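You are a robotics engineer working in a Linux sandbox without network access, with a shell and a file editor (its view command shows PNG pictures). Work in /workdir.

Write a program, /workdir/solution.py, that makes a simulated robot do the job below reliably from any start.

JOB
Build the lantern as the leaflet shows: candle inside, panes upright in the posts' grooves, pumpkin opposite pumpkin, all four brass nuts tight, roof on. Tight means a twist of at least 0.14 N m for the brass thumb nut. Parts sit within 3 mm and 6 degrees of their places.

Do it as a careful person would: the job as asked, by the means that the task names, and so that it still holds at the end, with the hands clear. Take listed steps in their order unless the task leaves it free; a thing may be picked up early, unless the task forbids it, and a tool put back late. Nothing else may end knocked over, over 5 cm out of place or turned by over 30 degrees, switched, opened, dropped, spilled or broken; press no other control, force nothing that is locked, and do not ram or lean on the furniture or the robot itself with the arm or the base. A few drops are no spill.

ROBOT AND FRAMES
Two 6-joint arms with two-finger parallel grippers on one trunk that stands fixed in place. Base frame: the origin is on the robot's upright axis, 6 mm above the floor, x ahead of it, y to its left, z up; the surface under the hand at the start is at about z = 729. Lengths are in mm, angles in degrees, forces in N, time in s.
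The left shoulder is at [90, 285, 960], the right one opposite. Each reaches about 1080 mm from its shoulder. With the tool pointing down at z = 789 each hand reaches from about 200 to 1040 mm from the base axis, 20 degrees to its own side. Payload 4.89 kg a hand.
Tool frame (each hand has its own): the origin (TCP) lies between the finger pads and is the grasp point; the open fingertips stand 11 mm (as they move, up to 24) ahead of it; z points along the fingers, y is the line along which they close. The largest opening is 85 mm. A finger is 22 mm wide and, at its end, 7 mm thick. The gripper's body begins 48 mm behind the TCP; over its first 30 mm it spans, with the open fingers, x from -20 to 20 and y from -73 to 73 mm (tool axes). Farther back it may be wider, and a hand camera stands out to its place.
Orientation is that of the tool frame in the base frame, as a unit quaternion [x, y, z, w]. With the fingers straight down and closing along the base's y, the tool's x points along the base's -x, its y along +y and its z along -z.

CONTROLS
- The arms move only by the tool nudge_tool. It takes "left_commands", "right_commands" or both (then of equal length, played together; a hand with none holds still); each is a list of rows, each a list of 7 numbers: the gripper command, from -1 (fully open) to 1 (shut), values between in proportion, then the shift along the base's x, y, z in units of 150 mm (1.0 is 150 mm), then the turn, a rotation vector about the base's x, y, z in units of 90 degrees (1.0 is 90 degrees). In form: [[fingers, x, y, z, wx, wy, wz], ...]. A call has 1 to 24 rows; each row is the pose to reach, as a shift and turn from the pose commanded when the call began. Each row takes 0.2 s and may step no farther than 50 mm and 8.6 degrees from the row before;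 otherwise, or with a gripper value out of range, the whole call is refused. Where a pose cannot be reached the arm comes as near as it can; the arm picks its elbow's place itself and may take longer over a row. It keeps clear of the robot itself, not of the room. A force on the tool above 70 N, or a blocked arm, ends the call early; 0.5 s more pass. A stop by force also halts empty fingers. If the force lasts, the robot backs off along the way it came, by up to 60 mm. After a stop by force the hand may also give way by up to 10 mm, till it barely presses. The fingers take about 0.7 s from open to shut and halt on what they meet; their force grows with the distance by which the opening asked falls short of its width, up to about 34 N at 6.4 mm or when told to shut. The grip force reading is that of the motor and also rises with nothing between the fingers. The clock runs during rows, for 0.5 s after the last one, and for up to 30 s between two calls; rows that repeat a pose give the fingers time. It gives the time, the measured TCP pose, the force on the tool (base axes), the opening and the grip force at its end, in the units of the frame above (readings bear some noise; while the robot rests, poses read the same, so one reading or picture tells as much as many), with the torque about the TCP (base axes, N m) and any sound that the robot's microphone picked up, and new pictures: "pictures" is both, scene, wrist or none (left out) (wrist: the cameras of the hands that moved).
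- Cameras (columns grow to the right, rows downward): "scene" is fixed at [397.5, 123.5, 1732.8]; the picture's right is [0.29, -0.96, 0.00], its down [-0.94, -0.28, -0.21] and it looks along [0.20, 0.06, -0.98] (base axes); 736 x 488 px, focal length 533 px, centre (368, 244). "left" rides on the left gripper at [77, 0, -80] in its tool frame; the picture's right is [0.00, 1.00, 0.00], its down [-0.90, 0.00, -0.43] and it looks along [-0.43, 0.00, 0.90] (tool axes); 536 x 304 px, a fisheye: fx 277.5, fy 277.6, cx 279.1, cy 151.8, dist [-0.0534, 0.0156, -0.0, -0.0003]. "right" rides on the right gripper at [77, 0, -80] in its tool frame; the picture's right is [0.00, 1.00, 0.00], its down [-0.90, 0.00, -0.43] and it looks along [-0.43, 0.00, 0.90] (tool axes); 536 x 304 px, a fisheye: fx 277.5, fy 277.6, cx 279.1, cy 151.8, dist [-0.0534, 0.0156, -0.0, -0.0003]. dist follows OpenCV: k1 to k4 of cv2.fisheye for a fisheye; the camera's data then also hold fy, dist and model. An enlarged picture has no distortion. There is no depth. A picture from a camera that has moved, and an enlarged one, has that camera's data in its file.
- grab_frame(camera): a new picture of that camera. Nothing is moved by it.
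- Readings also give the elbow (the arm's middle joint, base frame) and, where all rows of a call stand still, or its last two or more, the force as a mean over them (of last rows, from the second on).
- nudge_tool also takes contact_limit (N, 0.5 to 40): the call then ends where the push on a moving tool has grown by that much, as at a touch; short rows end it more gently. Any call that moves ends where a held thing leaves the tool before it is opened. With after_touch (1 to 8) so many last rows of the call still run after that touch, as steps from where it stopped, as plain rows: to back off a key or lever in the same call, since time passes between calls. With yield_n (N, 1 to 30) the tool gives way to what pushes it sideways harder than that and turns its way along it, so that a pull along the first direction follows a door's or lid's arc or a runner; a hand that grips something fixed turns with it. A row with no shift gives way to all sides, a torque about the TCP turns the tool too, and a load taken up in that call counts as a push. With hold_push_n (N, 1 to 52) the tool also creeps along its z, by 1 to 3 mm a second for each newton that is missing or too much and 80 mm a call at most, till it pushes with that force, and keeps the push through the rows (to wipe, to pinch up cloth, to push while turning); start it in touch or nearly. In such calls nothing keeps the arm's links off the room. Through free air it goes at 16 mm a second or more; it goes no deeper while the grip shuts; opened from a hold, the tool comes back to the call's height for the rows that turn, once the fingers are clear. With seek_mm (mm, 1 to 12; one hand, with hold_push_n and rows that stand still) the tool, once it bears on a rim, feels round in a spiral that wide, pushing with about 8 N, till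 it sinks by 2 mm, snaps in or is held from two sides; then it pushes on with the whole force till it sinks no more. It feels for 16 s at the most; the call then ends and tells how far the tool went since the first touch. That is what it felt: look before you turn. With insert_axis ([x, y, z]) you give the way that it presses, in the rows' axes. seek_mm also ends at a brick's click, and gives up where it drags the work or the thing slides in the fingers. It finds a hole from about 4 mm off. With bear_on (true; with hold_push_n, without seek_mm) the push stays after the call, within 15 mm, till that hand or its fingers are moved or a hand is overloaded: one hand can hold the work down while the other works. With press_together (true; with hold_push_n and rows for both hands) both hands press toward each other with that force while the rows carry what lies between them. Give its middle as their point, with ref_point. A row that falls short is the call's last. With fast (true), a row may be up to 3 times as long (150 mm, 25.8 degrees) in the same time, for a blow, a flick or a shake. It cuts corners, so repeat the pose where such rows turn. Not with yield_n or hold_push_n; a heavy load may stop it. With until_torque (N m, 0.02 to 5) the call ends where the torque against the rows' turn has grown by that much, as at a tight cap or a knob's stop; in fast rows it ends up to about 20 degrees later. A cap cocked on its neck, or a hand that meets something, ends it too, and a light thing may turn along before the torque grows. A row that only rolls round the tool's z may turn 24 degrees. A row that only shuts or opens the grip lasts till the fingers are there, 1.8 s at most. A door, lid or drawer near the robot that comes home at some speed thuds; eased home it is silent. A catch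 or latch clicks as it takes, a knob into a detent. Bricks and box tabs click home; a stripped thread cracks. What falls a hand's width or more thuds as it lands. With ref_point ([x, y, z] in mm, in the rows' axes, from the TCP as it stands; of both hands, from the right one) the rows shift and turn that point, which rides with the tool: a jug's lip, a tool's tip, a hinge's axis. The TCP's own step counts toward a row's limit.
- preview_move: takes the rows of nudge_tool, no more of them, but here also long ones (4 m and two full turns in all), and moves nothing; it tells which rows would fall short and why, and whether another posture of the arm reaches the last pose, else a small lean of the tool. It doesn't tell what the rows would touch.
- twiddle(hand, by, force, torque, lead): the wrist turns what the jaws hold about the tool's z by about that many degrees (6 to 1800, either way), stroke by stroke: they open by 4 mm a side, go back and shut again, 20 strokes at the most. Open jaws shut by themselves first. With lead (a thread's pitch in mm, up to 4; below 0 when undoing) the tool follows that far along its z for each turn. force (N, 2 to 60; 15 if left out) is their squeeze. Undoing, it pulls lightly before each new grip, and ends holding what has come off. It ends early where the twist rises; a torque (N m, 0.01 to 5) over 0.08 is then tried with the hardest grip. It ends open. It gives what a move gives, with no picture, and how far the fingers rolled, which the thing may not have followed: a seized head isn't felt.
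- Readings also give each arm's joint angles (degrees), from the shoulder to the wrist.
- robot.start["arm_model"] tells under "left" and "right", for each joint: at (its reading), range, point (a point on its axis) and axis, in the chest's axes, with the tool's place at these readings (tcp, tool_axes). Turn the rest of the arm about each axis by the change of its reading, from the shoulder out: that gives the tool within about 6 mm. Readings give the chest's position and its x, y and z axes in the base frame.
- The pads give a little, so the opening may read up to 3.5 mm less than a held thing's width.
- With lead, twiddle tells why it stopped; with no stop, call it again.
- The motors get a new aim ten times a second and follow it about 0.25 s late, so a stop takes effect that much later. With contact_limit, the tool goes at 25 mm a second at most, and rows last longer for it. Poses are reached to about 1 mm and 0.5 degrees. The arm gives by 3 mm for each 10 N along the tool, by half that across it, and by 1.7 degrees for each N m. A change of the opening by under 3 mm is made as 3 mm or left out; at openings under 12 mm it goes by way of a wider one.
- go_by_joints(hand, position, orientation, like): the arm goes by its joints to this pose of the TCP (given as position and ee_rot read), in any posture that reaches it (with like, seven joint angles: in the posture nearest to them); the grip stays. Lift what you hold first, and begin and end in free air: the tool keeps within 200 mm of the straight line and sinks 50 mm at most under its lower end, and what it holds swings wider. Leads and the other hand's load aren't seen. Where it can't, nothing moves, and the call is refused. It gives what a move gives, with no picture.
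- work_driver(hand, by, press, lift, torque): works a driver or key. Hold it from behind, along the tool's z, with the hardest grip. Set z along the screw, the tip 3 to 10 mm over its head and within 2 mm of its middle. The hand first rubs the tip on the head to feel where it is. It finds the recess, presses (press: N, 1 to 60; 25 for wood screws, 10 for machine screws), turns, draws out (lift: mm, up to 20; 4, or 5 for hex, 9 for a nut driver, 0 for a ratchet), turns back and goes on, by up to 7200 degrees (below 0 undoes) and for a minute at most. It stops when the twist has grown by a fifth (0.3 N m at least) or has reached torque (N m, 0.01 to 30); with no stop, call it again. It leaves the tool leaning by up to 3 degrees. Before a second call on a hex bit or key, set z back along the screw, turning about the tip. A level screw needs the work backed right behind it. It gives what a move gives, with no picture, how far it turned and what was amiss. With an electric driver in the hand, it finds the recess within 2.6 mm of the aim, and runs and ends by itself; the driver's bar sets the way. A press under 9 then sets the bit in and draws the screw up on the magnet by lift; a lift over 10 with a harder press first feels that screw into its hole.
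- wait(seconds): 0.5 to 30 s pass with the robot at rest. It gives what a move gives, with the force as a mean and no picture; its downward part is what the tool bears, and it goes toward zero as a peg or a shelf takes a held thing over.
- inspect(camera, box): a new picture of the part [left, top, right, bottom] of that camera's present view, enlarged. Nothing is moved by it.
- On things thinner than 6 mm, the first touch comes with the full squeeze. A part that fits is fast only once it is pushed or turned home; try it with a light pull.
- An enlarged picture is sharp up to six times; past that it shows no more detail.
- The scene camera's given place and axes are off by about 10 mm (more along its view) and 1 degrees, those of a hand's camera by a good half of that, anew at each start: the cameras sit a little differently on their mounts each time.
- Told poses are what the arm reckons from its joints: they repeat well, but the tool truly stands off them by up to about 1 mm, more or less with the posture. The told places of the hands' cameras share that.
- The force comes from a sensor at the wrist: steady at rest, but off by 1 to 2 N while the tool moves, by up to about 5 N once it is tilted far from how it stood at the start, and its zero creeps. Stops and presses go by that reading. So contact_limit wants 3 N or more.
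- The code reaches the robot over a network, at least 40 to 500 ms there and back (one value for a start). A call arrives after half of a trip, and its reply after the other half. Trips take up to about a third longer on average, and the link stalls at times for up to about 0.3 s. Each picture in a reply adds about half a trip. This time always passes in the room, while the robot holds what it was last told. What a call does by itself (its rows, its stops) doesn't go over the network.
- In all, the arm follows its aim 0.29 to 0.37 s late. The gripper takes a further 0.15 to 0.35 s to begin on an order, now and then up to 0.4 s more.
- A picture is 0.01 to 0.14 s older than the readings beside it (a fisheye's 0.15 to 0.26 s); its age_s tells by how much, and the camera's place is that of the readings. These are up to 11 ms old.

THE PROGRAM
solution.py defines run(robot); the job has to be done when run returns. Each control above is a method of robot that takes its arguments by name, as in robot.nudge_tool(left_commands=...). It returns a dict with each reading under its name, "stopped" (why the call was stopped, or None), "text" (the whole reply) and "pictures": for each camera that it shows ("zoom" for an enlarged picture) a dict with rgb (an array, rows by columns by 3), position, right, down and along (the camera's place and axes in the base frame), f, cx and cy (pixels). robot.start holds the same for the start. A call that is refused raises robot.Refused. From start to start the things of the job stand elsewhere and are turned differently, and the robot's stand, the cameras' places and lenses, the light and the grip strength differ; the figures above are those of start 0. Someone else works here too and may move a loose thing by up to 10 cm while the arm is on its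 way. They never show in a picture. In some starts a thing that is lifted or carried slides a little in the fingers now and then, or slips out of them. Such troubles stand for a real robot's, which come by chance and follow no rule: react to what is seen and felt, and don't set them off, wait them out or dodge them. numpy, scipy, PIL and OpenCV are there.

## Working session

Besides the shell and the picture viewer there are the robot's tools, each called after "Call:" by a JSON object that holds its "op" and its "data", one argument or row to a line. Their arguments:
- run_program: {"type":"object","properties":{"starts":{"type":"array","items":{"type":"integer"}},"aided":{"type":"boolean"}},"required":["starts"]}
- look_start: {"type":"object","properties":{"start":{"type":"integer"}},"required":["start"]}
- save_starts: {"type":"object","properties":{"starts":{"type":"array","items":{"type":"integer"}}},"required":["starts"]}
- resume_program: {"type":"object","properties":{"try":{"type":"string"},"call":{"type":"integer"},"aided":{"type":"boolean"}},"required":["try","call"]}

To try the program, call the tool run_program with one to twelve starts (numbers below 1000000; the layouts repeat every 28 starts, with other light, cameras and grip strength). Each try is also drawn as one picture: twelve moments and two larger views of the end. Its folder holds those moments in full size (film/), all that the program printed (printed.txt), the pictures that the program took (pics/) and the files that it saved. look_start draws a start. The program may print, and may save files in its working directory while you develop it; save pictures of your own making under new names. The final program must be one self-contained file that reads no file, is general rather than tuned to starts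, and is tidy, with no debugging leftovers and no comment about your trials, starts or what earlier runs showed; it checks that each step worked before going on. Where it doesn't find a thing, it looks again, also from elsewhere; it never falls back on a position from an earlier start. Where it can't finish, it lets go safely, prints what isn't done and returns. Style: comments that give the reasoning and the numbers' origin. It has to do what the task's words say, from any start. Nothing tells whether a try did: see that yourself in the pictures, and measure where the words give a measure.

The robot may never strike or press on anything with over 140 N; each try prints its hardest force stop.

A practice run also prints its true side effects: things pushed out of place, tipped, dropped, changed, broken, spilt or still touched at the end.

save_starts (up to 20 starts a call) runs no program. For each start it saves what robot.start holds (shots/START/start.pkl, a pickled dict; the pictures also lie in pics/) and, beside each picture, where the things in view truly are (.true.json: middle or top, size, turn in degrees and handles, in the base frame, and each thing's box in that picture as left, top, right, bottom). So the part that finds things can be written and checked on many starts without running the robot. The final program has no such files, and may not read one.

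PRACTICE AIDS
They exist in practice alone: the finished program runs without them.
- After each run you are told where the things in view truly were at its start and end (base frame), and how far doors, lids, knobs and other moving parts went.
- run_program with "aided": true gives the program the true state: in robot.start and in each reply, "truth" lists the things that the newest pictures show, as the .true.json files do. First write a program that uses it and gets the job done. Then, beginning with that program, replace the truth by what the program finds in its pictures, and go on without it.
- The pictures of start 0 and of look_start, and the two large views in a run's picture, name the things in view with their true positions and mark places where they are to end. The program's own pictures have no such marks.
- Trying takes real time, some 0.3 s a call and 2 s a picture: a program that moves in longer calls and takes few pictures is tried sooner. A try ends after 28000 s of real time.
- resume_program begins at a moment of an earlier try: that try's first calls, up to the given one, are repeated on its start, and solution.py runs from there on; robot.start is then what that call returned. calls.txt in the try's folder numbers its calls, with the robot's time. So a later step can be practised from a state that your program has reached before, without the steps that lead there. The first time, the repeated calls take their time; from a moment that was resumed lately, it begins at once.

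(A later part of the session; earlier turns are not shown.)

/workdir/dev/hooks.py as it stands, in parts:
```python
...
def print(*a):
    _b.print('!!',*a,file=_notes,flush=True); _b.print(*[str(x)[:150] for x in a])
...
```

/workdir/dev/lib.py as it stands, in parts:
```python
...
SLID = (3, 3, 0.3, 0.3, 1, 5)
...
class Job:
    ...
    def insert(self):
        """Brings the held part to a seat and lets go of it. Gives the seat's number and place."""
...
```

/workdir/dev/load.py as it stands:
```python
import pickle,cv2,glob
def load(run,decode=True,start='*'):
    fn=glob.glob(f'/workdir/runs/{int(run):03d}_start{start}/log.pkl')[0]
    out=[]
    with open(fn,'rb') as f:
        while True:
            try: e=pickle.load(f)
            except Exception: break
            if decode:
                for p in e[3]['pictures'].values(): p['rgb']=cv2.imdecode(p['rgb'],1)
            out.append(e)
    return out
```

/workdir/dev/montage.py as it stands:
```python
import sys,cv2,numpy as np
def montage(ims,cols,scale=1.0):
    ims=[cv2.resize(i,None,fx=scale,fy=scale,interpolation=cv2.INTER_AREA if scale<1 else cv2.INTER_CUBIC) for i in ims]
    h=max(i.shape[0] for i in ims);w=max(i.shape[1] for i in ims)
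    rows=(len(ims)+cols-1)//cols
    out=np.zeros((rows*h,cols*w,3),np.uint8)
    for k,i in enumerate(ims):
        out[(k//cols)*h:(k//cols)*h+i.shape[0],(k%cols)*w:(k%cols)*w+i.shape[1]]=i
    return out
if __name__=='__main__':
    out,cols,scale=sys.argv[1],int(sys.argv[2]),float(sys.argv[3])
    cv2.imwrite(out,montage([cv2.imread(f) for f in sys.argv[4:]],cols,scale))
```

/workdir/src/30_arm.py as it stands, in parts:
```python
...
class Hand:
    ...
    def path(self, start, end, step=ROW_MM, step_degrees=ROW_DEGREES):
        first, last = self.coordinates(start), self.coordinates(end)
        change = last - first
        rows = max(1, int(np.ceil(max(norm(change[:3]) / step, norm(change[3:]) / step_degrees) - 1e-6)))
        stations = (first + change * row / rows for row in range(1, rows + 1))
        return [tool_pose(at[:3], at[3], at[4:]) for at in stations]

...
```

```bash
cd /workdir && cp solution.py tmp/sol_015.py && cat runs/015_start0/printed.txt runs/015_start13/printed.txt; cut -c1-170 runs/015_start0/notes.txt | grep -v "checkpoint\|cost\|guides$"
```

```text
27 lantern? 0.77 [559.68 95.54 718.07 0.04 -0.52 45.57]
53 calibrated 13 [-1.16 1.68 -11.89 0.48 -0.38 0.13] [553.72 92.31 728.46 0.00 0.00 45.30]
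55 candle? 0.85 0.72 [694.56 26.00 728.22 0.01 -0.02 -2.57]
57   again 0.77 [0.13 -0.10 0.36 0.00 -0.02 -11.16]
61   gripped 37.40 [-0.51 -0.07 0.59 -0.17 -0.24 -0.03]
65   load [0.04 -0.04 0.07 0.08 0.00 0.01] 0.82 [-0.12 0.22 -0.08] 0.82 [-0.13 0.22 -0.08] 37.40
66   lantern 0.87 [0.15 0.25 0.02]
71   lowered [0.00 0.00] [-0.15 0.11] 0.15 [0.06 0.04 0.16]
75   lantern 0.75 [-0.18 0.00 -0.01]
76   sits 0.61 0.63 [-0.54 0.48 0.25 0.17 -0.15 0.73] 127.30
78 post? 0.90 0.90 [491.35 404.98 728.98 0.01 0.07 -82.11]
80   again 0.92 [-0.16 0.09 -0.02 -0.00 -0.03 0.30]
84   gripped 19.90 [-0.05 -0.19 -0.43 -0.01 -0.19 0.18]
88   load [-1.13 0.01 0.76 -0.01 0.00 0.34] 0.66 [0.56 -0.43 -0.56] 0.66 [0.56 -0.42 -0.56] 19.90
89   lantern 0.77 [0.05 -0.19 -0.07]
91   lowered [0.00 0.00] [0.67 0.07] 95.25 [0.12 -0.14 0.01]
93   lowered [0.80 -0.30] [1.02 -0.46] -0.86 [0.02 -0.18 0.01]
97   lantern 0.67 [0.54 0.37 0.44]
98   sits 0.92 0.84 [-0.98 0.18 -0.33 -0.04 0.07 -0.44] 170.20
100 post? 0.97 0.97 [757.05 447.91 728.82 -0.02 0.02 -89.15]
102   again 0.93 [-0.20 0.06 0.31 -0.01 -0.01 0.02]
105   gripped 19.90 [0.25 -0.17 0.01 0.13 -0.08 0.05]
109   load [0.31 0.11 -0.04 0.28 0.00 0.24] 0.79 [0.12 -0.15 0.01] 0.78 [0.13 -0.16 0.02] 19.90
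110   lantern 0.71 [-0.23 -0.06 -0.12]
113   lowered [0.00 0.00] [0.84 0.18] 0.31 [-0.05 0.02 -0.14]
117   lantern 0.71 [0.33 0.30 -0.24]
118   sits 0.89 0.33 [1.33 0.59 -0.33 0.22 -0.19 0.22] 211.90
120 post? 0.89 0.85 [585.56 522.92 728.46 0.04 0.04 21.65]
122   again 0.93 [-0.27 0.20 0.27 -0.03 0.01 0.03]
125   gripped 19.90 [0.28 0.11 -0.10 0.21 0.08 -0.12]
129   load [-0.39 0.07 -0.12 0.25 0.01 0.10] 0.82 [-0.95 0.87 -0.67] 0.82 [-0.62 0.55 -0.49] 19.90
130   lantern 0.66 [0.47 -0.11 0.54]
135   lowered [0.00 0.00] [-0.33 -0.30] -0.41 [-0.08 -0.11 0.06]
139   lantern 0.66 [-0.16 -0.16 -0.16]
140   sits 0.82 0.64 [-0.55 -0.73 -0.32 -0.17 -0.01 0.42] 257.10
142 post? 0.87 0.95 [706.01 505.90 728.50 0.04 -0.08 176.56]
144   again 0.77 [-0.03 -0.01 0.18 -0.00 -0.02 -0.03]
148   gripped 19.90 [-0.10 0.03 0.45 -0.17 -0.06 0.03]
152   load [-0.43 -0.04 0.03 -0.11 0.00 0.40] 0.77 [-0.63 0.86 -0.74] 0.77 [-0.65 0.89 -0.75] 19.90
153   lantern 0.67 [-0.46 -0.04 0.06]
155   lowered [0.00 0.00] [0.19 -0.25] 95.59 [-0.07 -0.05 0.05]
157   lowered [0.50 -0.50] [0.09 -0.25] 95.39 [-0.07 -0.05 0.05]
159   lowered [0.90 -0.30] [0.99 -0.35] -0.71 [-0.07 -0.05 0.05]
163   lantern 0.67 [0.24 -0.10 -0.20]
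164   sits 0.84 0.73 [-0.05 -0.58 -0.35 -0.12 0.09 0.41] 304.20
166 pumpkin pane? 0.91 0.77 [614.13 276.30 734.38 0.00 -0.01 52.32]
168   again 0.94 [0.10 0.42 0.38 0.00 -0.01 0.16]
171   gripped 3.80 [-0.14 0.18 0.30 -0.15 0.04 -0.02]
175   load [0.06 -0.02 0.04 0.02 -0.01 0.18] 0.85 [-0.13 0.15 0.14] 0.86 [-0.62 0.36 -0.29] 3.80
176   lantern 0.66 [-0.41 0.00 0.23]
176   guides [0.23 0.32] [0.39 0.20]
180   lowered [0.00 0.00] [0.54 -0.15] -0.06 [-0.28 0.01 -0.06]
184   lantern 0.70 [0.34 -0.04 -0.12]
185   sits 0.98 0.76 [1.55 -0.54 -0.02 -0.00 0.00 0.09] 344.20
187 pumpkin pane? 0.91 0.77 [579.20 303.13 734.29 -0.00 -0.00 52.26]
189   again 0.94 [-0.08 0.52 0.43 0.00 -0.01 0.19]
192   gripped 3.80 [0.11 0.26 0.24 0.16 -0.06 0.01]
196   load [-0.57 -0.00 0.04 -0.00 0.01 0.19] 0.85 [-0.05 0.10 -0.08] 0.85 [-0.05 0.10 -0.08] 3.80
197   lantern 0.69 [0.14 0.20 0.04]
197   guides [-0.44 -0.40] [0.03 0.02]
199   lowered [0.00 0.00] [0.63 0.26] -0.20 [-0.10 -0.01 0.16]
203   lantern 0.68 [-0.08 -0.19 -0.06]
204   sits 0.96 0.71 [2.29 -0.13 -0.03 -0.14 0.00 0.22] 382.10
206 leaf pane? 0.91 0.84 [544.34 330.05 734.37 0.00 -0.01 52.17]
208   again 0.88 [-0.34 0.51 0.35 -0.02 -0.00 0.37]
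211   gripped 3.80 [0.14 0.01 -0.16 -0.03 0.35 -0.07]
215   load [-0.53 -0.06 -0.05 -0.05 -0.01 0.09] 0.85 [-0.20 0.19 0.28] 0.85 [-0.20 0.19 0.28] 3.80
216   lantern 0.69 [-0.13 -0.43 0.07]
216   guides [0.13 -0.10] [-0.38 -0.40]
219   lowered [0.00 0.00] [-0.25 -0.23] -0.42 [0.04 0.09 0.14]
223   lantern 0.70 [0.04 0.47 0.02]
224   sits 0.97 0.00 [-0.00 -0.41 -0.04 0.05 0.00 -0.01] 422.50
226   lantern 0.76 [-0.15 0.05 -0.02]
227   sits 0.91 0.61 [0.58 -0.61 -0.03 -0.03 -0.00 0.09] 425.20
229 leaf pane? 0.89 0.84 [648.74 249.69 734.38 -0.00 -0.00 52.18]
231   again 0.90 [0.09 0.22 0.43 0.01 -0.01 0.22]
234   gripped 3.80 [-0.52 0.13 0.26 -0.16 0.30 -0.04]
238   load [0.01 -0.06 0.03 0.03 -0.00 0.15] 0.86 [-0.29 0.31 0.23] 0.86 [-0.29 0.31 0.23] 3.80
239   lantern 0.63 [-0.02 -0.16 -0.05]
239   guides [0.14 0.21] [0.20 0.27]
243   lowered [0.00 0.00] [0.11 0.10] 5.89 [-0.16 -0.00 0.01]
245   lowered [0.50 0.00] [0.11 -0.20] 5.89 [-0.16 -0.00 0.01]
247   lowered [0.10 0.70] [0.01 0.70] 5.89 [-0.16 -0.00 0.01]
249   lowered [0.90 0.20] [1.11 -0.10] 5.89 [-0.16 -0.00 0.01]
251   lowered [-0.70 0.00] [-1.29 0.50] 5.89 [-0.16 -0.00 0.01]
253   lowered [-0.60 -0.30] [-0.99 -0.60] 6.09 [-0.16 -0.00 0.01]
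255   lowered [0.80 0.70] [0.51 0.70] 5.69 [-0.16 -0.00 0.01]
257   lowered [0.20 -0.80] [-0.39 -0.50] 5.59 [-0.16 -0.00 0.01]
259   lowered [0.50 -0.90] [-0.09 -0.70] 5.69 [-0.16 -0.00 0.01]
263   load [0.95 0.01 1.03 0.01 0.00 -0.02] 0.58 [-0.37 1.77 0.09] 0.85 [-1.13 5.14 0.21] 3.80
264   lantern 0.59 [0.06 0.09 0.14]
264   guides [0.10 0.55] [0.24 0.20]
269   lowered [0.00 0.00] [0.53 -0.26] -0.48 [-0.16 -0.21 0.08]
273   lantern 0.65 [0.10 0.06 0.02]
274   sits 0.94 1.00 [0.58 1.06 0.00 0.22 0.01 -0.25] 508.40
276 frame? 0.95 0.88 [621.19 -90.63 728.51 0.00 0.00 83.82]
278   again 0.98 [0.44 -0.01 0.60 0.01 0.00 0.00]
281   gripped 29.70 [-0.20 -0.05 -0.00 0.00 0.01 0.21]
285   load [-0.06 0.02 -0.03 0.07 0.00 0.21] 0.93 [0.01 -0.05 -0.02] 0.93 [0.02 -0.06 -0.02] 29.70
286   lantern 0.64 [-0.37 -0.58 -0.52]
288   lowered [0.00 0.00] [0.49 0.87] 0.46 [-0.09 0.02 -0.05]
292   lantern 0.69 [0.34 0.79 0.40]
293   sits 0.91 0.93 [0.59 -0.39 0.39 -0.05 0.08 -0.47] 540.50
295 nut? 0.87 0.80 [705.75 144.30 728.94 -0.00 0.00 11.48]
297   again 0.92 [0.20 0.34 0.51 0.00 0.00 0.18]
300   gripped 19.60 [-0.11 -0.20 0.16 0.00 0.00 0.10]
304   load [0.74 -0.08 0.14 -0.20 -0.00 0.36] 0.91 [-0.68 0.93 0.31] 0.91 [-0.70 0.96 0.30] 19.60
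305   lantern 0.68 [0.39 -0.71 -0.00]
309   lowered [0.00 0.00] [-0.38 -0.40] 6.01 [0.06 0.10 0.06]
311   lowered [0.10 0.20] [0.12 0.00] 6.31 [0.06 0.10 -0.05]
313   lowered [-0.10 0.50] [-0.18 -0.20] 6.11 [0.06 0.10 0.06]
315   lowered [0.00 0.60] [0.72 0.10] 6.91 [0.06 0.10 -0.05]
317   lowered [-0.20 0.70] [-0.08 0.40] 6.01 [0.06 0.10 -0.05]
319   lowered [0.40 -0.80] [1.47 -1.30] 7.01 [-0.02 0.02 -0.05]
323   load [-1.56 0.09 -0.75 0.03 0.00 -0.23] 0.85 [0.34 -0.50 -0.27] 0.85 [0.35 -0.51 -0.27] 19.60
324   lantern 0.73 [-0.16 0.44 -0.31]
326   lowered [0.00 0.00] [-0.21 -0.03] -0.44 [-0.12 0.12 -0.09]
375   seated 0 -0.09 [0.50 0.00 1.20]
385   twist [0.03 0.10 0.15 0.17 0.19 0.21] [-0.20 -0.60 4.30] 19.60
389   lantern 0.69 [0.49 -0.25 -1.49]
390   sits 0.82 0.66 [-0.63 0.32 0.28 -0.11 -0.04 -9.27] 770.30
392 nut? 0.87 0.80 [754.77 84.86 729.06 0.00 0.00 -11.50]
394   again 0.93 [0.11 0.31 0.28 0.00 0.00 -0.02]
397   gripped 19.60 [0.14 -0.09 -0.52 0.10 -0.12 0.39]
401   load [-0.44 0.00 0.68 -0.07 0.00 0.55] 0.87 [-0.06 0.08 -0.14] 0.87 [-0.06 0.08 -0.14] 19.60
402   lantern 0.69 [-0.21 0.09 0.33]
404   lowered [0.00 0.00] [0.45 0.23] 0.06 [-0.04 -0.12 0.31]
453   seated 0.30 -0.11 [0.60 0.20 0.40]
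461   twist [0.12 0.15 0.21 0.23] [-0.40 0.20 4.50] 19.60
465   lantern 0.70 [2.44 0.29 -1.92]
466   sits 0.86 0.55 [-0.15 -0.04 0.29 0.11 0.03 -7.30] 966.20
468 nut? 0.85 0.91 [570.14 -184.65 729.03 0.00 0.00 24.46]
470   again 0.92 [-0.35 0.64 0.59 0.00 0.00 -0.06]
474   gripped 19.60 [-0.03 0.10 0.70 -0.36 -0.04 0.21]
478   load [0.08 -0.05 0.07 -0.17 -0.00 0.36] 0.86 [-0.41 0.58 -0.16] 0.86 [-0.43 0.61 -0.18] 19.60
479   lantern 0.73 [0.01 0.10 0.00]
484   lowered [0.00 0.00] [-0.60 -0.37] 0.73 [-0.17 0.24 0.36]
533   seated 0.99 -0.07 [0.50 -0.30 1.20]
541   twist [0.10 0.12 0.17 0.22] [-1.20 0.70 6.90] 19.60
545   lantern 0.74 [-0.10 -0.62 -0.45]
546   sits 0.90 0.51 [-0.34 0.18 0.40 0.16 0.03 -4.75] 1172.20
548 nut? 0.84 0.89 [368.42 -20.98 729.14 0.00 0.00 25.96]
550   again 0.92 [-0.12 -0.32 0.46 0.00 0.01 -0.02]
554   gripped 19.60 [-0.06 -0.00 -0.29 0.34 -0.05 0.31]
558   load [-0.00 0.13 0.01 0.17 -0.00 0.18] 0.89 [0.01 -0.00 0.26] 0.89 [0.01 -0.00 0.27] 19.60
559   lantern 0.71 [-0.06 -0.32 -0.02]
564   lowered [0.00 0.00] [-0.69 -0.77] 0.68 [0.08 0.17 0.32]
613   seated 0.94 -0.09 [0.70 0.30 0.90]
621   twist [0.15 0.21 0.21 0.22] [-0.70 0.50 5.10] 19.60
625   lantern 0.75 [-0.59 -0.13 -0.13]
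626   sits 0.87 0.63 [-0.05 0.25 0.40 0.12 -0.03 -9.36] 1377.00
628 roof? 0.89 0.98 [736.04 -44.17 729.15 0.00 0.00 -2.54]
630   again 0.87 [0.32 0.19 -0.10 0.00 0.02 -0.01]
636   gripped 16.80 [-0.04 -0.20 0.48 0.06 0.36 1.00]
640   load [0.01 0.00 -0.17 -0.14 0.00 0.92] 0.95 [0.07 -0.18 -0.05] 0.95 [0.07 -0.19 -0.05] 16.80
641   lantern 0.75 [-0.23 0.47 -0.00]
641   guides [0.34 0.19]
646   lowered [0.00 0.00] [0.69 -0.15] 5.99 [0.00 -0.35 1.20]
648   lowered [-0.20 0.00] [0.39 -0.05] 5.39 [0.00 -0.35 1.20]
650   lowered [-0.30 0.10] [0.49 -0.02] 4.79 [-0.05 -0.45 1.31]
652   lowered [-0.40 0.00] [-0.07 -0.09] 0.29 [0.01 -0.09 1.17]
656   lantern 0.76 [0.10 -0.36 0.03]
657   sits 0.93 0.86 [0.00 0.10 0.64 -0.05 0.01 -0.08] 1428.20
```

View /workdir/runs/015_start0/film.png

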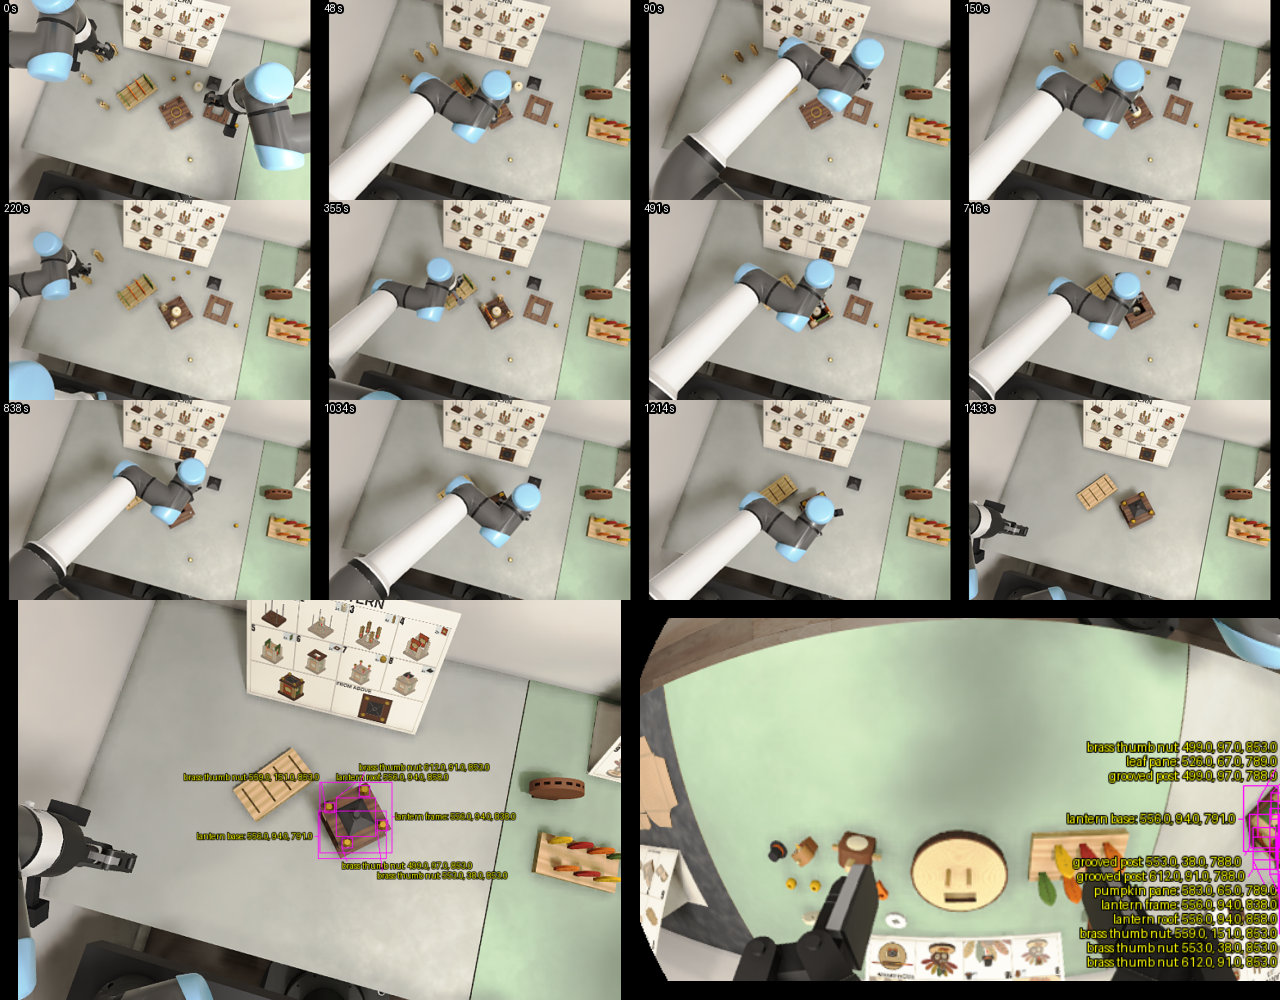

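```bash
cd /workdir && cat > dev/digest.py <<'E'
"""digest.py run [start]: one line per part"""
import sys,glob,re
for fn in sorted(glob.glob(f'/workdir/runs/{int(sys.argv[1]):03d}_start{sys.argv[2] if len(sys.argv)>2 else "*"}/notes.txt')):
    print('==',fn.split('/')[-2]); line=''
    for l in open(fn):
        w=l.replace('[',' ').replace(']',' ').split()
        if l.startswith('!!'): line+=' !!'+l[2:].strip()[:70]; continue
        if len(w)<2: continue
        k=w[1]
        if k=='checkpoint': print(line); line=w[0]
        elif '?' in l: a,b=l.split('?'); b=b.split(); line+=f' {a.split(None,1)[1].split()[0]}?{b[0][1:]}'+(f'/{b[1][1:]}' if '[' not in b[1] else '')
        elif k=='again': line+=f' ag{w[2][1:]}' if float(w[2])<.75 or max(abs(float(x)) for x in w[3:5])>1 else ''
        elif k=='load': f=[float(x) for x in w[2:]]; line+=f' SLID(q{f[6]} {f[7]} {f[8]} {f[9]}|q{f[10]} {f[11]} {f[12]} {f[13]})' if abs(f[8])>1.3 or abs(f[9])>.8 or f[10]>f[6]+.12 else ' L'
        elif k=='lantern': line+=f' lan{w[2][1:]}({w[3]} {w[4]} {w[5]})' if float(w[2])<.52 or max(abs(float(x)) for x in w[3:6])>2.5 else ''
        elif k=='lowered': line+=f' v{float(w[6]):.0f}'
        elif k=='sits': f=[float(x) for x in w[2:]]; line+=f' sits{w[2][1:]}/{w[3]}'+(f'({f[2]} {f[3]} {f[4]})' if max(map(abs,f[2:5]))>2 else '')
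        elif k=='seated': line+=f' gap{w[2]}'
        elif k=='twist': line+=' tw'+l[l.index('['):l.index(']')+1].replace('0.','.')
        elif k=='calibrated': line+=' '+l.split(None,1)[1].strip()
        elif k not in('cost','gripped','guides'): line+=' <'+l.split(None,1)[1].strip()[:60]+'>'
    print(line)
E
python3 dev/digest.py 15 13; cat > tmp/a.py <<'E'
import sys; sys.path.insert(0,'dev')
from util import *
L=load(15,False,0)
for n,name,kw,r,tag in L[373:387]+L[451:463]+L[611:623]:
    print(n,len(kw['left_commands']),r['clock'],r['left_position'],r['left_joint angles'][-1],r['left_width'],r['left_ft_force'],r['left_ft_torque'],'S'*bool(r['stopped']))
E
python3 tmp/a.py; ls -la --time-style=full-iso runs/015_start0/{calls.txt,film.png} runs/015_start13/film.png; ls -la --time-style=full-iso runs/015_start*/pics | grep " 00[0-3]"
```

```text
== 015_start13
 lantern?.88 calibrated 13 [-0.03 -1.38 -0.61 0.24 0.03 0.17] [692.42 157.22 729.57 0.00 0.00 53.93]
53 candle?.89/.82 calibrated 10 [1.79 1.97 4.02 -0.28 -0.10 -0.06] [840.73 -113.01 730.02 0.00 0.00 -1.43] L v0
89 candle?.87/.80 L v-0 sits.68/0.47
109 post?.92/.91 SLID(q0.71 -1.33 1.68 -0.59|q0.72 -1.35 1.7 -0.6) v3 v1 sits.94/0.83
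131 post?.90/.88 SLID(q0.84 -1.39 1.3 -0.81|q0.84 -1.39 1.29 -0.81) v-1 sits.89/0.85
153 post?.90/.66 SLID(q0.77 -2.06 2.48 -0.8|q0.79 -2.12 2.53 -0.83) v2 v3 v2 v3 v2 v2 v2 v2 v2 L v2 v2 v-1 sits.81/0.78
203 post?.90/.77 L v0 sits.84/0.76
226 pumpkin?.99/.76 L v-0 sits.99/0.34
249 pumpkin?.97/.76 L v-1 sits.96/1.00
268 leaf?.92/.83 L v0 sits.98/0.87
290 leaf?.98/.83 L v0 sits.95/0.73
309 frame?.97/.91 SLID(q0.75 -0.97 3.84 0.13|q0.94 -0.94 3.74 -0.02) v1 sits.85/0.93
329 nut?.86/.85 L v1 gap4.69 tw[.00 .01 .02 -.02 .00 .02 .00 .02 .01 .00 .00 .03 .02 .00] gap3.49 tw[.01 -.01 .01 .01 .04 .01 .02 .01 .00 -.01 .03 .01 -.01 .00] gap1.69 tw[.04 .02 .02 .02 .04 .03 .02 .03 .03 .03 .04 .05 .01 .04] gap0.49 tw[.04 .07 .09 .12 .15 .18 .18] sits.90/0.58
466 nut?.89/.86 L v1 gap5.36 tw[.00 -.03 -.01 -.01 -.01 .00 .00 -.03 -.01 -.02 .00 -.01 -.01 -.02] gap4.16 tw[.01 .00 .02 .01 .02 .00 .00 .00 -.01 .01 .00 .03 -.02 .01] gap2.36 tw[.00 .02 .01 .00 .01 -.03 .01 -.01 -.01 .02 .00 -.01 -.01 -.02] gap0.56 tw[.06 .07 .10 .10 .12 .16 .17] gap0 tw[.15 .09 .09 .10 .15] gap0 tw[.15 .14 .14 .13 .07 .08] gap0 tw[.13 .22] sits.89/0.63
643 nut?.84/.85 L v1 gap5.09 tw[.03 .00 .04 .02 .03 .03 .02 .04 .00 .03 .03 .00 .02 .00] gap4.49 tw[.03 .05 .02 .02 .04 .04 .04 .06 .03 .03 .04 .05 .04 .02] gap3.89 tw[-.01 -.02 -.01 .01 .02 -.01 .01 .00 .01 .01 .01 .01 .01 .02] gap3.29 tw[.02 .04 .02 .04 .02 .02 .04 .02 .03 .01 .04 .04 .04 .04] gap2.69 tw[.06 .03 .05 .04 .03 .03 .02 .03 .03 .06 .03 .01 .06 .05] gap0 tw[.05 .01 .01 .04 .02 .03 .02 .04 .04 .02 .02 .04 .01 .03] gap0 tw[.03 .06 .04 .05 .03 .04 .06 .04 .04 .03 .06 .02 .04 .08] gap0 tw[.13 .17 .16 .20 .20] sits.90/0.49
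868 nut?.88/.90 L v0 gap4.77 tw[.02 .01 .02 .02 .02 .05 .03 .02 .00 .04 .03 .02 .04 .02] gap2.97 tw[.04 .04 .04 .04 .05 .05 .05 .03 .02 .05 .03 .03 .03 .07] gap0.57 tw[.09 .12 .15 .14 .14] gap0 tw[.13 .09 .10 .09 .16] gap0 tw[.18 .19 .17 .11 .07 .09] sits.89/0.56
1009 roof?.88/.93 L v1 sits.89/0.37
373 3 740.0 [554.3, 149.4, 872.9] 135.7 19.6 [0.0, 0.2, 0.8] [0.01, -0.07, -0.01] 
374 18 746.1 [554.4, 149.5, 872.6] 0.6 19.6 [-0.9, 0.4, 5.5] [0.04, -0.01, -0.01] 
375 18 749.6 [554.5, 149.4, 872.3] -59.9 19.6 [0.5, 0.0, 1.2] [0.03, 0.0, -0.09] S
376 3 751.5 [554.5, 149.4, 872.3] -59.5 30.4 [0.1, -0.5, 0.3] [0.07, -0.01, -0.02] 
377 1 752.6 [553.6, 149.3, 872.4] -59.5 30.4 [0.5, 0.1, 0.5] [-0.02, 0.04, -0.02] 
378 4 754.4 [553.2, 149.7, 871.6] 30.7 30.4 [0.3, -0.1, 0.1] [0.01, 0.02, -0.02] 
379 3 756.5 [553.3, 149.3, 871.6] 30.8 19.6 [0.5, -2.2, 0.4] [0.05, -0.01, 0.0] 
380 2 757.8 [553.3, 149.4, 871.5] 24.8 19.6 [-0.8, -0.4, 5.1] [0.06, -0.03, 0.03] 
381 2 759.3 [553.4, 149.5, 871.5] 18.9 19.6 [-1.6, 0.2, 5.2] [-0.05, -0.08, 0.1] 
382 2 760.6 [553.4, 149.6, 871.5] 12.9 19.6 [-1.0, 0.0, 5.0] [-0.04, -0.02, 0.15] 
383 2 761.9 [553.6, 149.7, 871.4] 7.2 19.6 [-0.2, -0.7, 4.8] [0.04, 0.01, 0.17] 
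384 2 763.2 [553.7, 149.9, 871.3] 1.1 19.6 [-0.3, -0.2, 5.0] [-0.02, -0.02, 0.19] 
385 2 764.5 [553.9, 149.9, 871.2] -5.0 19.6 [-0.2, -0.6, 4.3] [-0.01, -0.03, 0.21] 
386 3 766.8 [553.9, 149.9, 871.2] -5.1 30.4 [-0.4, -0.1, 0.0] [0.0, -0.08, -0.03] 
451 3 939.8 [611.9, 92.7, 872.6] 138.9 19.6 [-0.2, 0.3, 0.7] [-0.03, -0.08, -0.02] 
452 18 945.5 [612.0, 92.6, 872.3] 3.6 19.6 [0.1, 0.3, 3.3] [0.0, 0.02, 0.0] 
453 18 948.3 [612.0, 92.6, 872.1] -63.1 19.6 [0.6, 0.2, 0.4] [-0.04, 0.01, -0.11] S
454 3 950.2 [612.0, 92.5, 872.1] -62.8 30.4 [0.3, 0.4, 0.5] [-0.06, 0.02, -0.03] 
455 1 951.3 [611.7, 92.4, 873.2] -62.8 30.4 [0.3, 0.2, 0.0] [-0.04, 0.02, -0.05] 
456 4 953.0 [611.7, 92.4, 873.3] 27.3 30.4 [0.0, -0.2, 0.2] [0.01, -0.02, -0.03] 
457 3 954.9 [611.7, 92.4, 873.3] 27.3 19.6 [0.4, 0.4, 0.1] [-0.02, -0.01, -0.02] 
458 2 956.2 [611.7, 92.4, 873.3] 21.7 19.6 [-0.7, 0.8, 4.6] [-0.03, 0.01, 0.1] 
459 2 957.7 [611.8, 92.4, 873.3] 15.7 19.6 [-0.8, 0.3, 4.6] [0.0, -0.01, 0.13] 
460 2 959.0 [611.9, 92.3, 873.2] 9.6 19.6 [-0.6, 0.6, 4.4] [-0.04, -0.02, 0.19] 
461 2 960.3 [612.1, 92.2, 873.1] 3.7 19.6 [-0.4, 0.2, 4.5] [-0.01, -0.02, 0.21] 
462 3 962.6 [612.1, 92.2, 873.1] 3.6 30.4 [-0.1, 0.3, 0.1] [-0.05, -0.05, -0.02] 
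611 3 1349.0 [499.1, 96.8, 873.3] 139.8 19.6 [-0.9, -0.3, 0.8] [-0.03, 0.01, -0.02] 
612 18 1355.9 [498.9, 97.0, 873.0] 4.4 19.6 [-0.3, 0.1, 3.3] [-0.01, -0.04, 0.01] 
613 18 1358.8 [499.0, 97.1, 872.9] -67.3 19.6 [0.7, 0.3, 0.9] [-0.03, 0.02, -0.09] S
614 3 1360.7 [499.0, 97.1, 872.9] -66.3 30.4 [0.3, -0.2, 0.5] [0.05, 0.01, -0.01] 
615 1 1361.8 [499.0, 97.0, 873.9] -66.3 30.4 [0.3, 0.2, 0.1] [0.0, 0.01, -0.02] 
616 4 1363.5 [498.8, 97.1, 873.9] 24.0 30.4 [-0.2, 0.5, 0.6] [-0.08, -0.04, -0.02] 
617 3 1365.6 [498.8, 97.0, 874.0] 24.0 19.9 [0.1, 0.0, 0.8] [-0.04, 0.0, -0.02] 
618 2 1366.9 [498.8, 97.0, 874.0] 18.1 19.9 [-0.6, 0.7, 5.5] [-0.04, 0.07, 0.13] 
619 2 1368.3 [498.9, 97.0, 873.9] 12.2 19.6 [-0.4, 0.5, 5.3] [-0.03, 0.04, 0.19] 
620 2 1369.6 [499.1, 97.0, 873.8] 6.2 19.6 [-0.6, 0.4, 4.7] [-0.02, -0.01, 0.19] 
621 2 1371.0 [499.5, 97.0, 873.7] 0.3 19.6 [-0.7, 0.5, 5.1] [-0.06, -0.03, 0.2] 
622 3 1373.2 [499.5, 97.0, 873.7] 0.2 30.4 [0.1, 0.0, 0.7] [0.0, 0.0, -0.02] 
-rw-r--r-- 1 agent agent   14805 1970-01-01 00:00:00.000000000 +0000 runs/015_start0/calls.txt
-rw-r--r-- 1 agent agent 1481265 1970-01-01 00:00:00.000000000 +0000 runs/015_start0/film.png
-rw-r--r-- 1 agent agent 1466897 1970-01-01 00:00:00.000000000 +0000 runs/015_start13/film.png
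-rw-r--r-- 1 agent agent    269 1970-01-01 00:00:00.000000000 +0000 000_left.json
-rw-r--r-- 1 agent agent 223671 1970-01-01 00:00:00.000000000 +0000 000_left.png
-rw-r--r-- 1 agent agent    270 1970-01-01 00:00:00.000000000 +0000 000_right.json
-rw-r--r-- 1 agent agent 243296 1970-01-01 00:00:00.000000000 +0000 000_right.png
-rw-r--r-- 1 agent agent    194 1970-01-01 00:00:00.000000000 +0000 000_scene.json
-rw-r--r-- 1 agent agent 591535 1970-01-01 00:00:00.000000000 +0000 000_scene.png
-rw-r--r-- 1 agent agent    270 1970-01-01 00:00:00.000000000 +0000 000_left.json
-rw-r--r-- 1 agent agent 221381 1970-01-01 00:00:00.000000000 +0000 000_left.png
-rw-r--r-- 1 agent agent    271 1970-01-01 00:00:00.000000000 +0000 000_right.json
-rw-r--r-- 1 agent agent 256467 1970-01-01 00:00:00.000000000 +0000 000_right.png
-rw-r--r-- 1 agent agent    196 1970-01-01 00:00:00.000000000 +0000 000_scene.json
-rw-r--r-- 1 agent agent 550798 1970-01-01 00:00:00.000000000 +0000 000_scene.png
```

```bash
cd /workdir && cat > tmp/a.py <<'E'
import sys; sys.path.insert(0,'dev')
from util import *
L=load(15,False,13)
for n,name,kw,r,tag in L[340:350]+L[590:640]+L[975:1005]:
    if name=='nudge_tool': print(n,len(kw['left_commands']),r['left_position'],r['left_joint angles'][-1],r['left_width'],r['left_grasp_force'],r['left_ft_force'],r['left_ft_torque'][2],'S'*bool(r['stopped']))
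for run,s in((15,0),(15,13),(14,12)):
    L=load(run,False,s); g=[(r['left_width'],r['left_grasp_force']) for n,name,kw,r,tag in L if name=='nudge_tool' and r['left_grasp_force']>10]
    g=np.array(g); print(s,[(w,np.round(np.percentile(g[abs(g[:,0]-w)<1,1],[0,50,100]),1)) for w in(4,19.8,37.5)])
E
python3 tmp/a.py; for r in runs/01[0-3]*; do echo $r; grep -c . $r/calls.txt; grep twiddle $r/calls.txt | head -3; done
```

```text
342 3 [746.6, 165.4, 885.4] 18.7 19.6 24.0 [-0.5, -0.8, -1.0] 0.01 
343 13 [746.5, 166.2, 877.9] 18.7 19.6 23.6 [0.6, 0.7, -0.5] 0.06 S
344 9 [746.7, 165.0, 877.8] -41.1 19.6 24.0 [3.4, 0.4, -1.0] 0.04 
345 3 [746.7, 165.1, 877.8] -41.2 30.4 0.1 [0.3, -0.3, -0.6] 0.03 
346 1 [746.6, 165.1, 879.0] -41.2 30.4 0.1 [0.5, 0.3, -1.4] 0.02 
347 8 [746.5, 165.3, 879.0] 139.1 30.4 0.0 [0.4, -0.4, 0.0] 0.01 
348 3 [746.6, 165.3, 879.1] 139.0 19.6 24.1 [0.5, -0.3, 0.1] 0.02 
349 18 [747.1, 165.2, 879.1] 3.8 19.6 23.8 [3.6, -0.5, 0.6] 0.05 
590 2 [634.1, 148.3, 873.8] 42.9 30.4 0.1 [-0.6, 0.1, -0.6] 0.04 
591 3 [634.1, 148.2, 873.8] 43.1 19.6 24.1 [-0.4, 0.0, -0.3] 0.03 
592 2 [634.1, 148.2, 873.8] 37.3 19.6 23.9 [-0.4, -0.2, 6.7] 0.09 
593 2 [634.1, 148.2, 873.8] 31.3 19.6 23.5 [-1.3, 1.4, 5.8] 0.1 
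594 2 [634.1, 148.2, 873.8] 25.7 19.6 24.3 [-1.3, 1.0, 6.4] 0.13 
595 2 [634.2, 148.3, 873.6] 19.5 19.6 23.8 [-0.9, 0.2, 5.9] 0.13 
596 2 [634.4, 148.3, 873.5] 13.5 19.6 23.5 [-1.1, 0.2, 4.1] 0.15 
597 2 [634.6, 148.3, 873.2] 7.6 19.6 23.9 [-0.8, -0.1, 3.0] 0.19 
598 2 [634.7, 147.9, 872.7] 1.5 19.6 23.7 [-0.6, -0.2, 3.6] 0.2 
599 3 [633.8, 148.3, 870.9] 1.0 30.8 0.0 [0.4, -0.1, -0.8] 0.02 
600 1 [633.5, 148.1, 873.5] 1.0 30.8 0.1 [-0.1, 0.0, -0.2] 0.03 
601 6 [633.6, 148.0, 873.6] 136.1 30.8 0.0 [0.4, -0.2, -0.8] 0.03 
602 3 [634.0, 148.3, 873.7] 136.0 19.6 24.2 [0.6, 0.4, -0.7] 0.05 
603 18 [634.0, 148.2, 873.6] 135.5 20.0 24.1 [0.2, -0.4, -1.4] -0.06 S
604 3 [634.0, 148.2, 873.6] 136.1 31.2 0.0 [0.4, -0.7, -0.9] 0.02 
605 1 [634.0, 148.2, 873.6] 136.1 31.2 0.1 [0.7, -0.8, -1.3] 0.03 
606 4 [633.8, 148.2, 873.5] 46.0 31.2 0.2 [-0.2, -0.8, -0.6] 0.02 
607 3 [633.9, 148.1, 873.6] 46.1 19.6 23.7 [0.0, -1.1, -0.7] 0.02 
608 2 [634.0, 148.2, 873.3] 40.3 20.0 24.4 [-0.7, 0.7, 5.4] 0.17 
609 2 [634.2, 148.2, 872.7] 34.3 20.0 23.9 [-0.5, 0.7, 5.5] 0.11 
610 2 [634.5, 148.2, 872.4] 27.9 19.6 23.7 [0.0, -0.6, 2.2] 0.11 
611 2 [634.7, 148.2, 872.2] 22.1 19.6 24.4 [-0.7, 0.5, 2.4] 0.12 
612 2 [634.4, 148.3, 872.2] 16.4 19.6 24.2 [-1.2, 0.3, 3.5] 0.17 
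613 3 [634.4, 148.3, 872.2] 16.3 30.4 0.0 [0.4, -0.1, -0.6] 0.03 
614 1 [634.6, 148.4, 873.2] 15.8 30.4 0.0 [0.3, -0.3, -0.3] 0.02 
615 6 [634.3, 148.3, 873.2] 151.1 30.4 0.1 [-0.5, 0.0, -1.0] 0.02 
616 3 [634.3, 148.3, 873.3] 151.0 19.6 23.5 [0.1, 0.2, -1.0] 0.01 
617 18 [634.3, 148.3, 873.2] 150.4 19.6 23.3 [0.3, -0.6, -1.3] -0.11 S
618 3 [634.3, 148.3, 873.2] 150.6 30.4 0.1 [0.2, -1.0, -1.3] 0.03 
619 1 [634.3, 148.3, 873.2] 150.6 30.4 0.0 [-0.1, -0.8, -1.3] 0.04 
620 6 [634.2, 148.2, 873.2] 15.8 30.4 0.1 [0.5, 0.0, -1.0] 0.04 
621 3 [634.2, 148.3, 873.3] 15.9 19.6 24.1 [0.5, 0.2, -0.7] 0.05 
622 2 [634.3, 148.3, 873.0] 10.1 19.6 22.9 [-1.5, 1.0, 3.9] 0.2 
623 2 [634.6, 148.3, 872.8] 4.3 19.6 23.8 [0.0, -0.3, 3.6] 0.19 
624 2 [634.6, 148.2, 872.7] -2.1 20.0 23.5 [1.5, -0.6, 2.5] 0.19 
625 2 [634.8, 148.1, 872.4] -7.8 20.0 23.5 [-0.5, -0.9, 2.8] 0.18 
626 2 [634.4, 148.2, 872.2] -14.0 20.0 23.6 [-0.2, -0.5, 2.1] 0.12 
627 2 [634.5, 148.1, 872.0] -19.9 19.6 24.0 [-0.3, -0.6, 2.7] 0.13 
628 3 [634.4, 147.8, 871.0] -20.4 30.8 0.0 [-0.9, -0.2, 0.2] 0.05 
629 1 [634.3, 148.1, 872.8] -20.4 30.8 0.1 [-0.6, 0.4, -0.5] 0.03 
630 8 [634.1, 148.1, 872.6] 159.8 30.8 0.0 [-0.5, -0.4, -0.1] 0.05 
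631 3 [634.2, 148.2, 872.7] 159.7 19.6 23.6 [-0.2, 0.8, 0.1] 0.03 
632 18 [634.2, 148.2, 872.6] 158.9 19.6 24.0 [1.0, 0.3, -0.1] -0.16 S
633 3 [634.1, 148.1, 872.6] 159.2 30.8 0.1 [1.1, -0.2, 0.0] 0.03 
634 1 [634.1, 148.1, 872.6] 159.2 30.8 0.0 [0.7, -0.2, -0.3] 0.03 
635 6 [634.0, 148.0, 872.7] 24.3 30.8 0.1 [0.6, 0.2, -0.2] 0.03 
636 3 [633.9, 148.2, 872.7] 24.4 19.6 23.4 [0.1, 1.0, -0.6] 0.0 
637 2 [634.0, 148.2, 872.5] 18.4 19.6 24.2 [-1.2, 0.6, 3.4] 0.13 
638 2 [634.2, 148.2, 872.3] 12.8 19.6 23.6 [-1.1, 0.4, 3.9] 0.22 
639 3 [634.2, 148.2, 872.3] 12.6 30.4 0.1 [-0.2, -0.2, 0.0] 0.05 
975 2 [686.1, 211.4, 873.5] -9.3 20.0 23.2 [-0.3, -0.8, 3.6] 0.2 
976 3 [685.0, 211.4, 872.6] -9.1 31.2 0.1 [0.6, -0.2, -0.3] 0.03 
977 1 [685.0, 211.4, 874.8] -9.1 31.2 0.1 [0.4, -0.7, -0.9] 0.07 
978 6 [685.1, 211.3, 874.7] 125.4 31.2 0.0 [-0.5, -0.1, -0.6] 0.04 
979 3 [685.3, 211.5, 874.7] 125.3 20.0 24.4 [-0.9, -0.4, -0.9] 0.05 
980 18 [685.3, 211.5, 874.7] 125.0 20.0 23.8 [0.5, -0.7, -0.8] -0.09 S
981 3 [685.3, 211.5, 874.7] 125.1 31.2 0.0 [0.3, -0.5, -1.2] 0.02 
982 1 [685.3, 211.5, 874.7] 125.1 31.2 0.2 [-0.1, -0.5, -0.8] 0.01 
983 4 [685.1, 211.6, 874.1] 35.4 31.2 0.1 [-0.1, 0.0, -1.0] 0.03 
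984 3 [685.2, 211.5, 874.2] 35.5 20.0 24.0 [0.7, -0.6, -1.1] 0.03 
985 2 [685.4, 211.6, 873.9] 29.6 20.0 24.0 [0.0, -0.5, 3.1] 0.16 
986 2 [685.6, 211.6, 873.7] 23.7 20.0 23.6 [0.5, 0.0, 2.7] 0.12 
987 2 [686.0, 211.7, 873.2] 17.7 19.6 24.0 [-0.1, -1.1, 2.6] 0.13 
988 2 [685.5, 211.6, 873.1] 11.7 19.6 24.4 [0.4, -0.6, 2.9] 0.12 
989 2 [685.7, 211.6, 872.8] 5.9 19.6 23.6 [0.0, -0.4, 1.5] 0.19 
990 3 [685.5, 211.6, 871.8] 5.3 30.4 0.1 [-0.1, -0.7, -0.6] 0.03 
991 1 [685.5, 211.6, 873.7] 5.3 30.4 0.0 [-0.2, 0.1, -0.7] 0.04 
992 6 [685.6, 211.7, 873.5] 140.3 30.4 0.0 [-0.1, -0.5, -0.8] 0.05 
993 3 [685.5, 211.6, 873.5] 140.2 19.6 24.0 [-1.1, -0.8, -0.4] 0.05 
994 18 [685.5, 211.6, 873.4] 139.8 19.6 23.6 [-0.1, -0.1, -0.7] -0.07 S
995 3 [685.5, 211.6, 873.5] 139.8 30.4 0.0 [0.2, 0.2, -1.0] 0.03 
996 1 [685.5, 211.6, 873.4] 139.8 30.4 0.0 [0.1, 0.2, -0.9] 0.03 
997 4 [685.5, 211.6, 873.4] 50.0 30.4 0.1 [-0.3, -0.6, -0.8] 0.04 
998 3 [685.5, 211.6, 873.4] 50.1 19.6 23.5 [-0.4, -0.3, -0.8] 0.04 
999 2 [685.5, 211.7, 873.2] 44.4 19.6 24.4 [-0.5, -0.7, 2.8] 0.22 
1000 2 [685.6, 211.7, 873.2] 38.6 19.6 24.1 [-0.9, 0.1, 3.4] 0.23 
1001 2 [685.9, 211.7, 872.9] 32.4 20.0 23.6 [-1.3, 0.2, 4.1] 0.21 
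1002 2 [685.8, 211.7, 872.6] 26.3 20.0 24.5 [2.0, 0.2, 3.1] 0.15 
1003 2 [685.6, 211.6, 872.6] 20.0 19.6 23.9 [-1.3, -0.3, 3.4] 0.11 
1004 2 [685.5, 211.6, 872.4] 14.2 19.6 23.8 [0.3, 0.6, 2.2] 0.13 
0 [(4, array([29.2, 29.9, 30.5])), (19.8, array([33.2, 33.8, 34.6])), (37.5, array([33.5, 33.8, 34.2]))]
13 [(4, array([19.6, 20.2, 20.8])), (19.8, array([22.9, 23.8, 24.6])), (37.5, array([23. , 23.8, 24.1]))]
12 [(4, array([32.2, 32.9, 33.9])), (19.8, array([35.8, 36.8, 37.6])), (37.5, array([36.8, 37. , 37.5]))]
runs/010_start0
294
runs/011_start0
327
316 546.1 s twiddle
318 577.0 s twiddle
320 641.9 s twiddle
runs/012_start0
380
runs/013_start0
173
```

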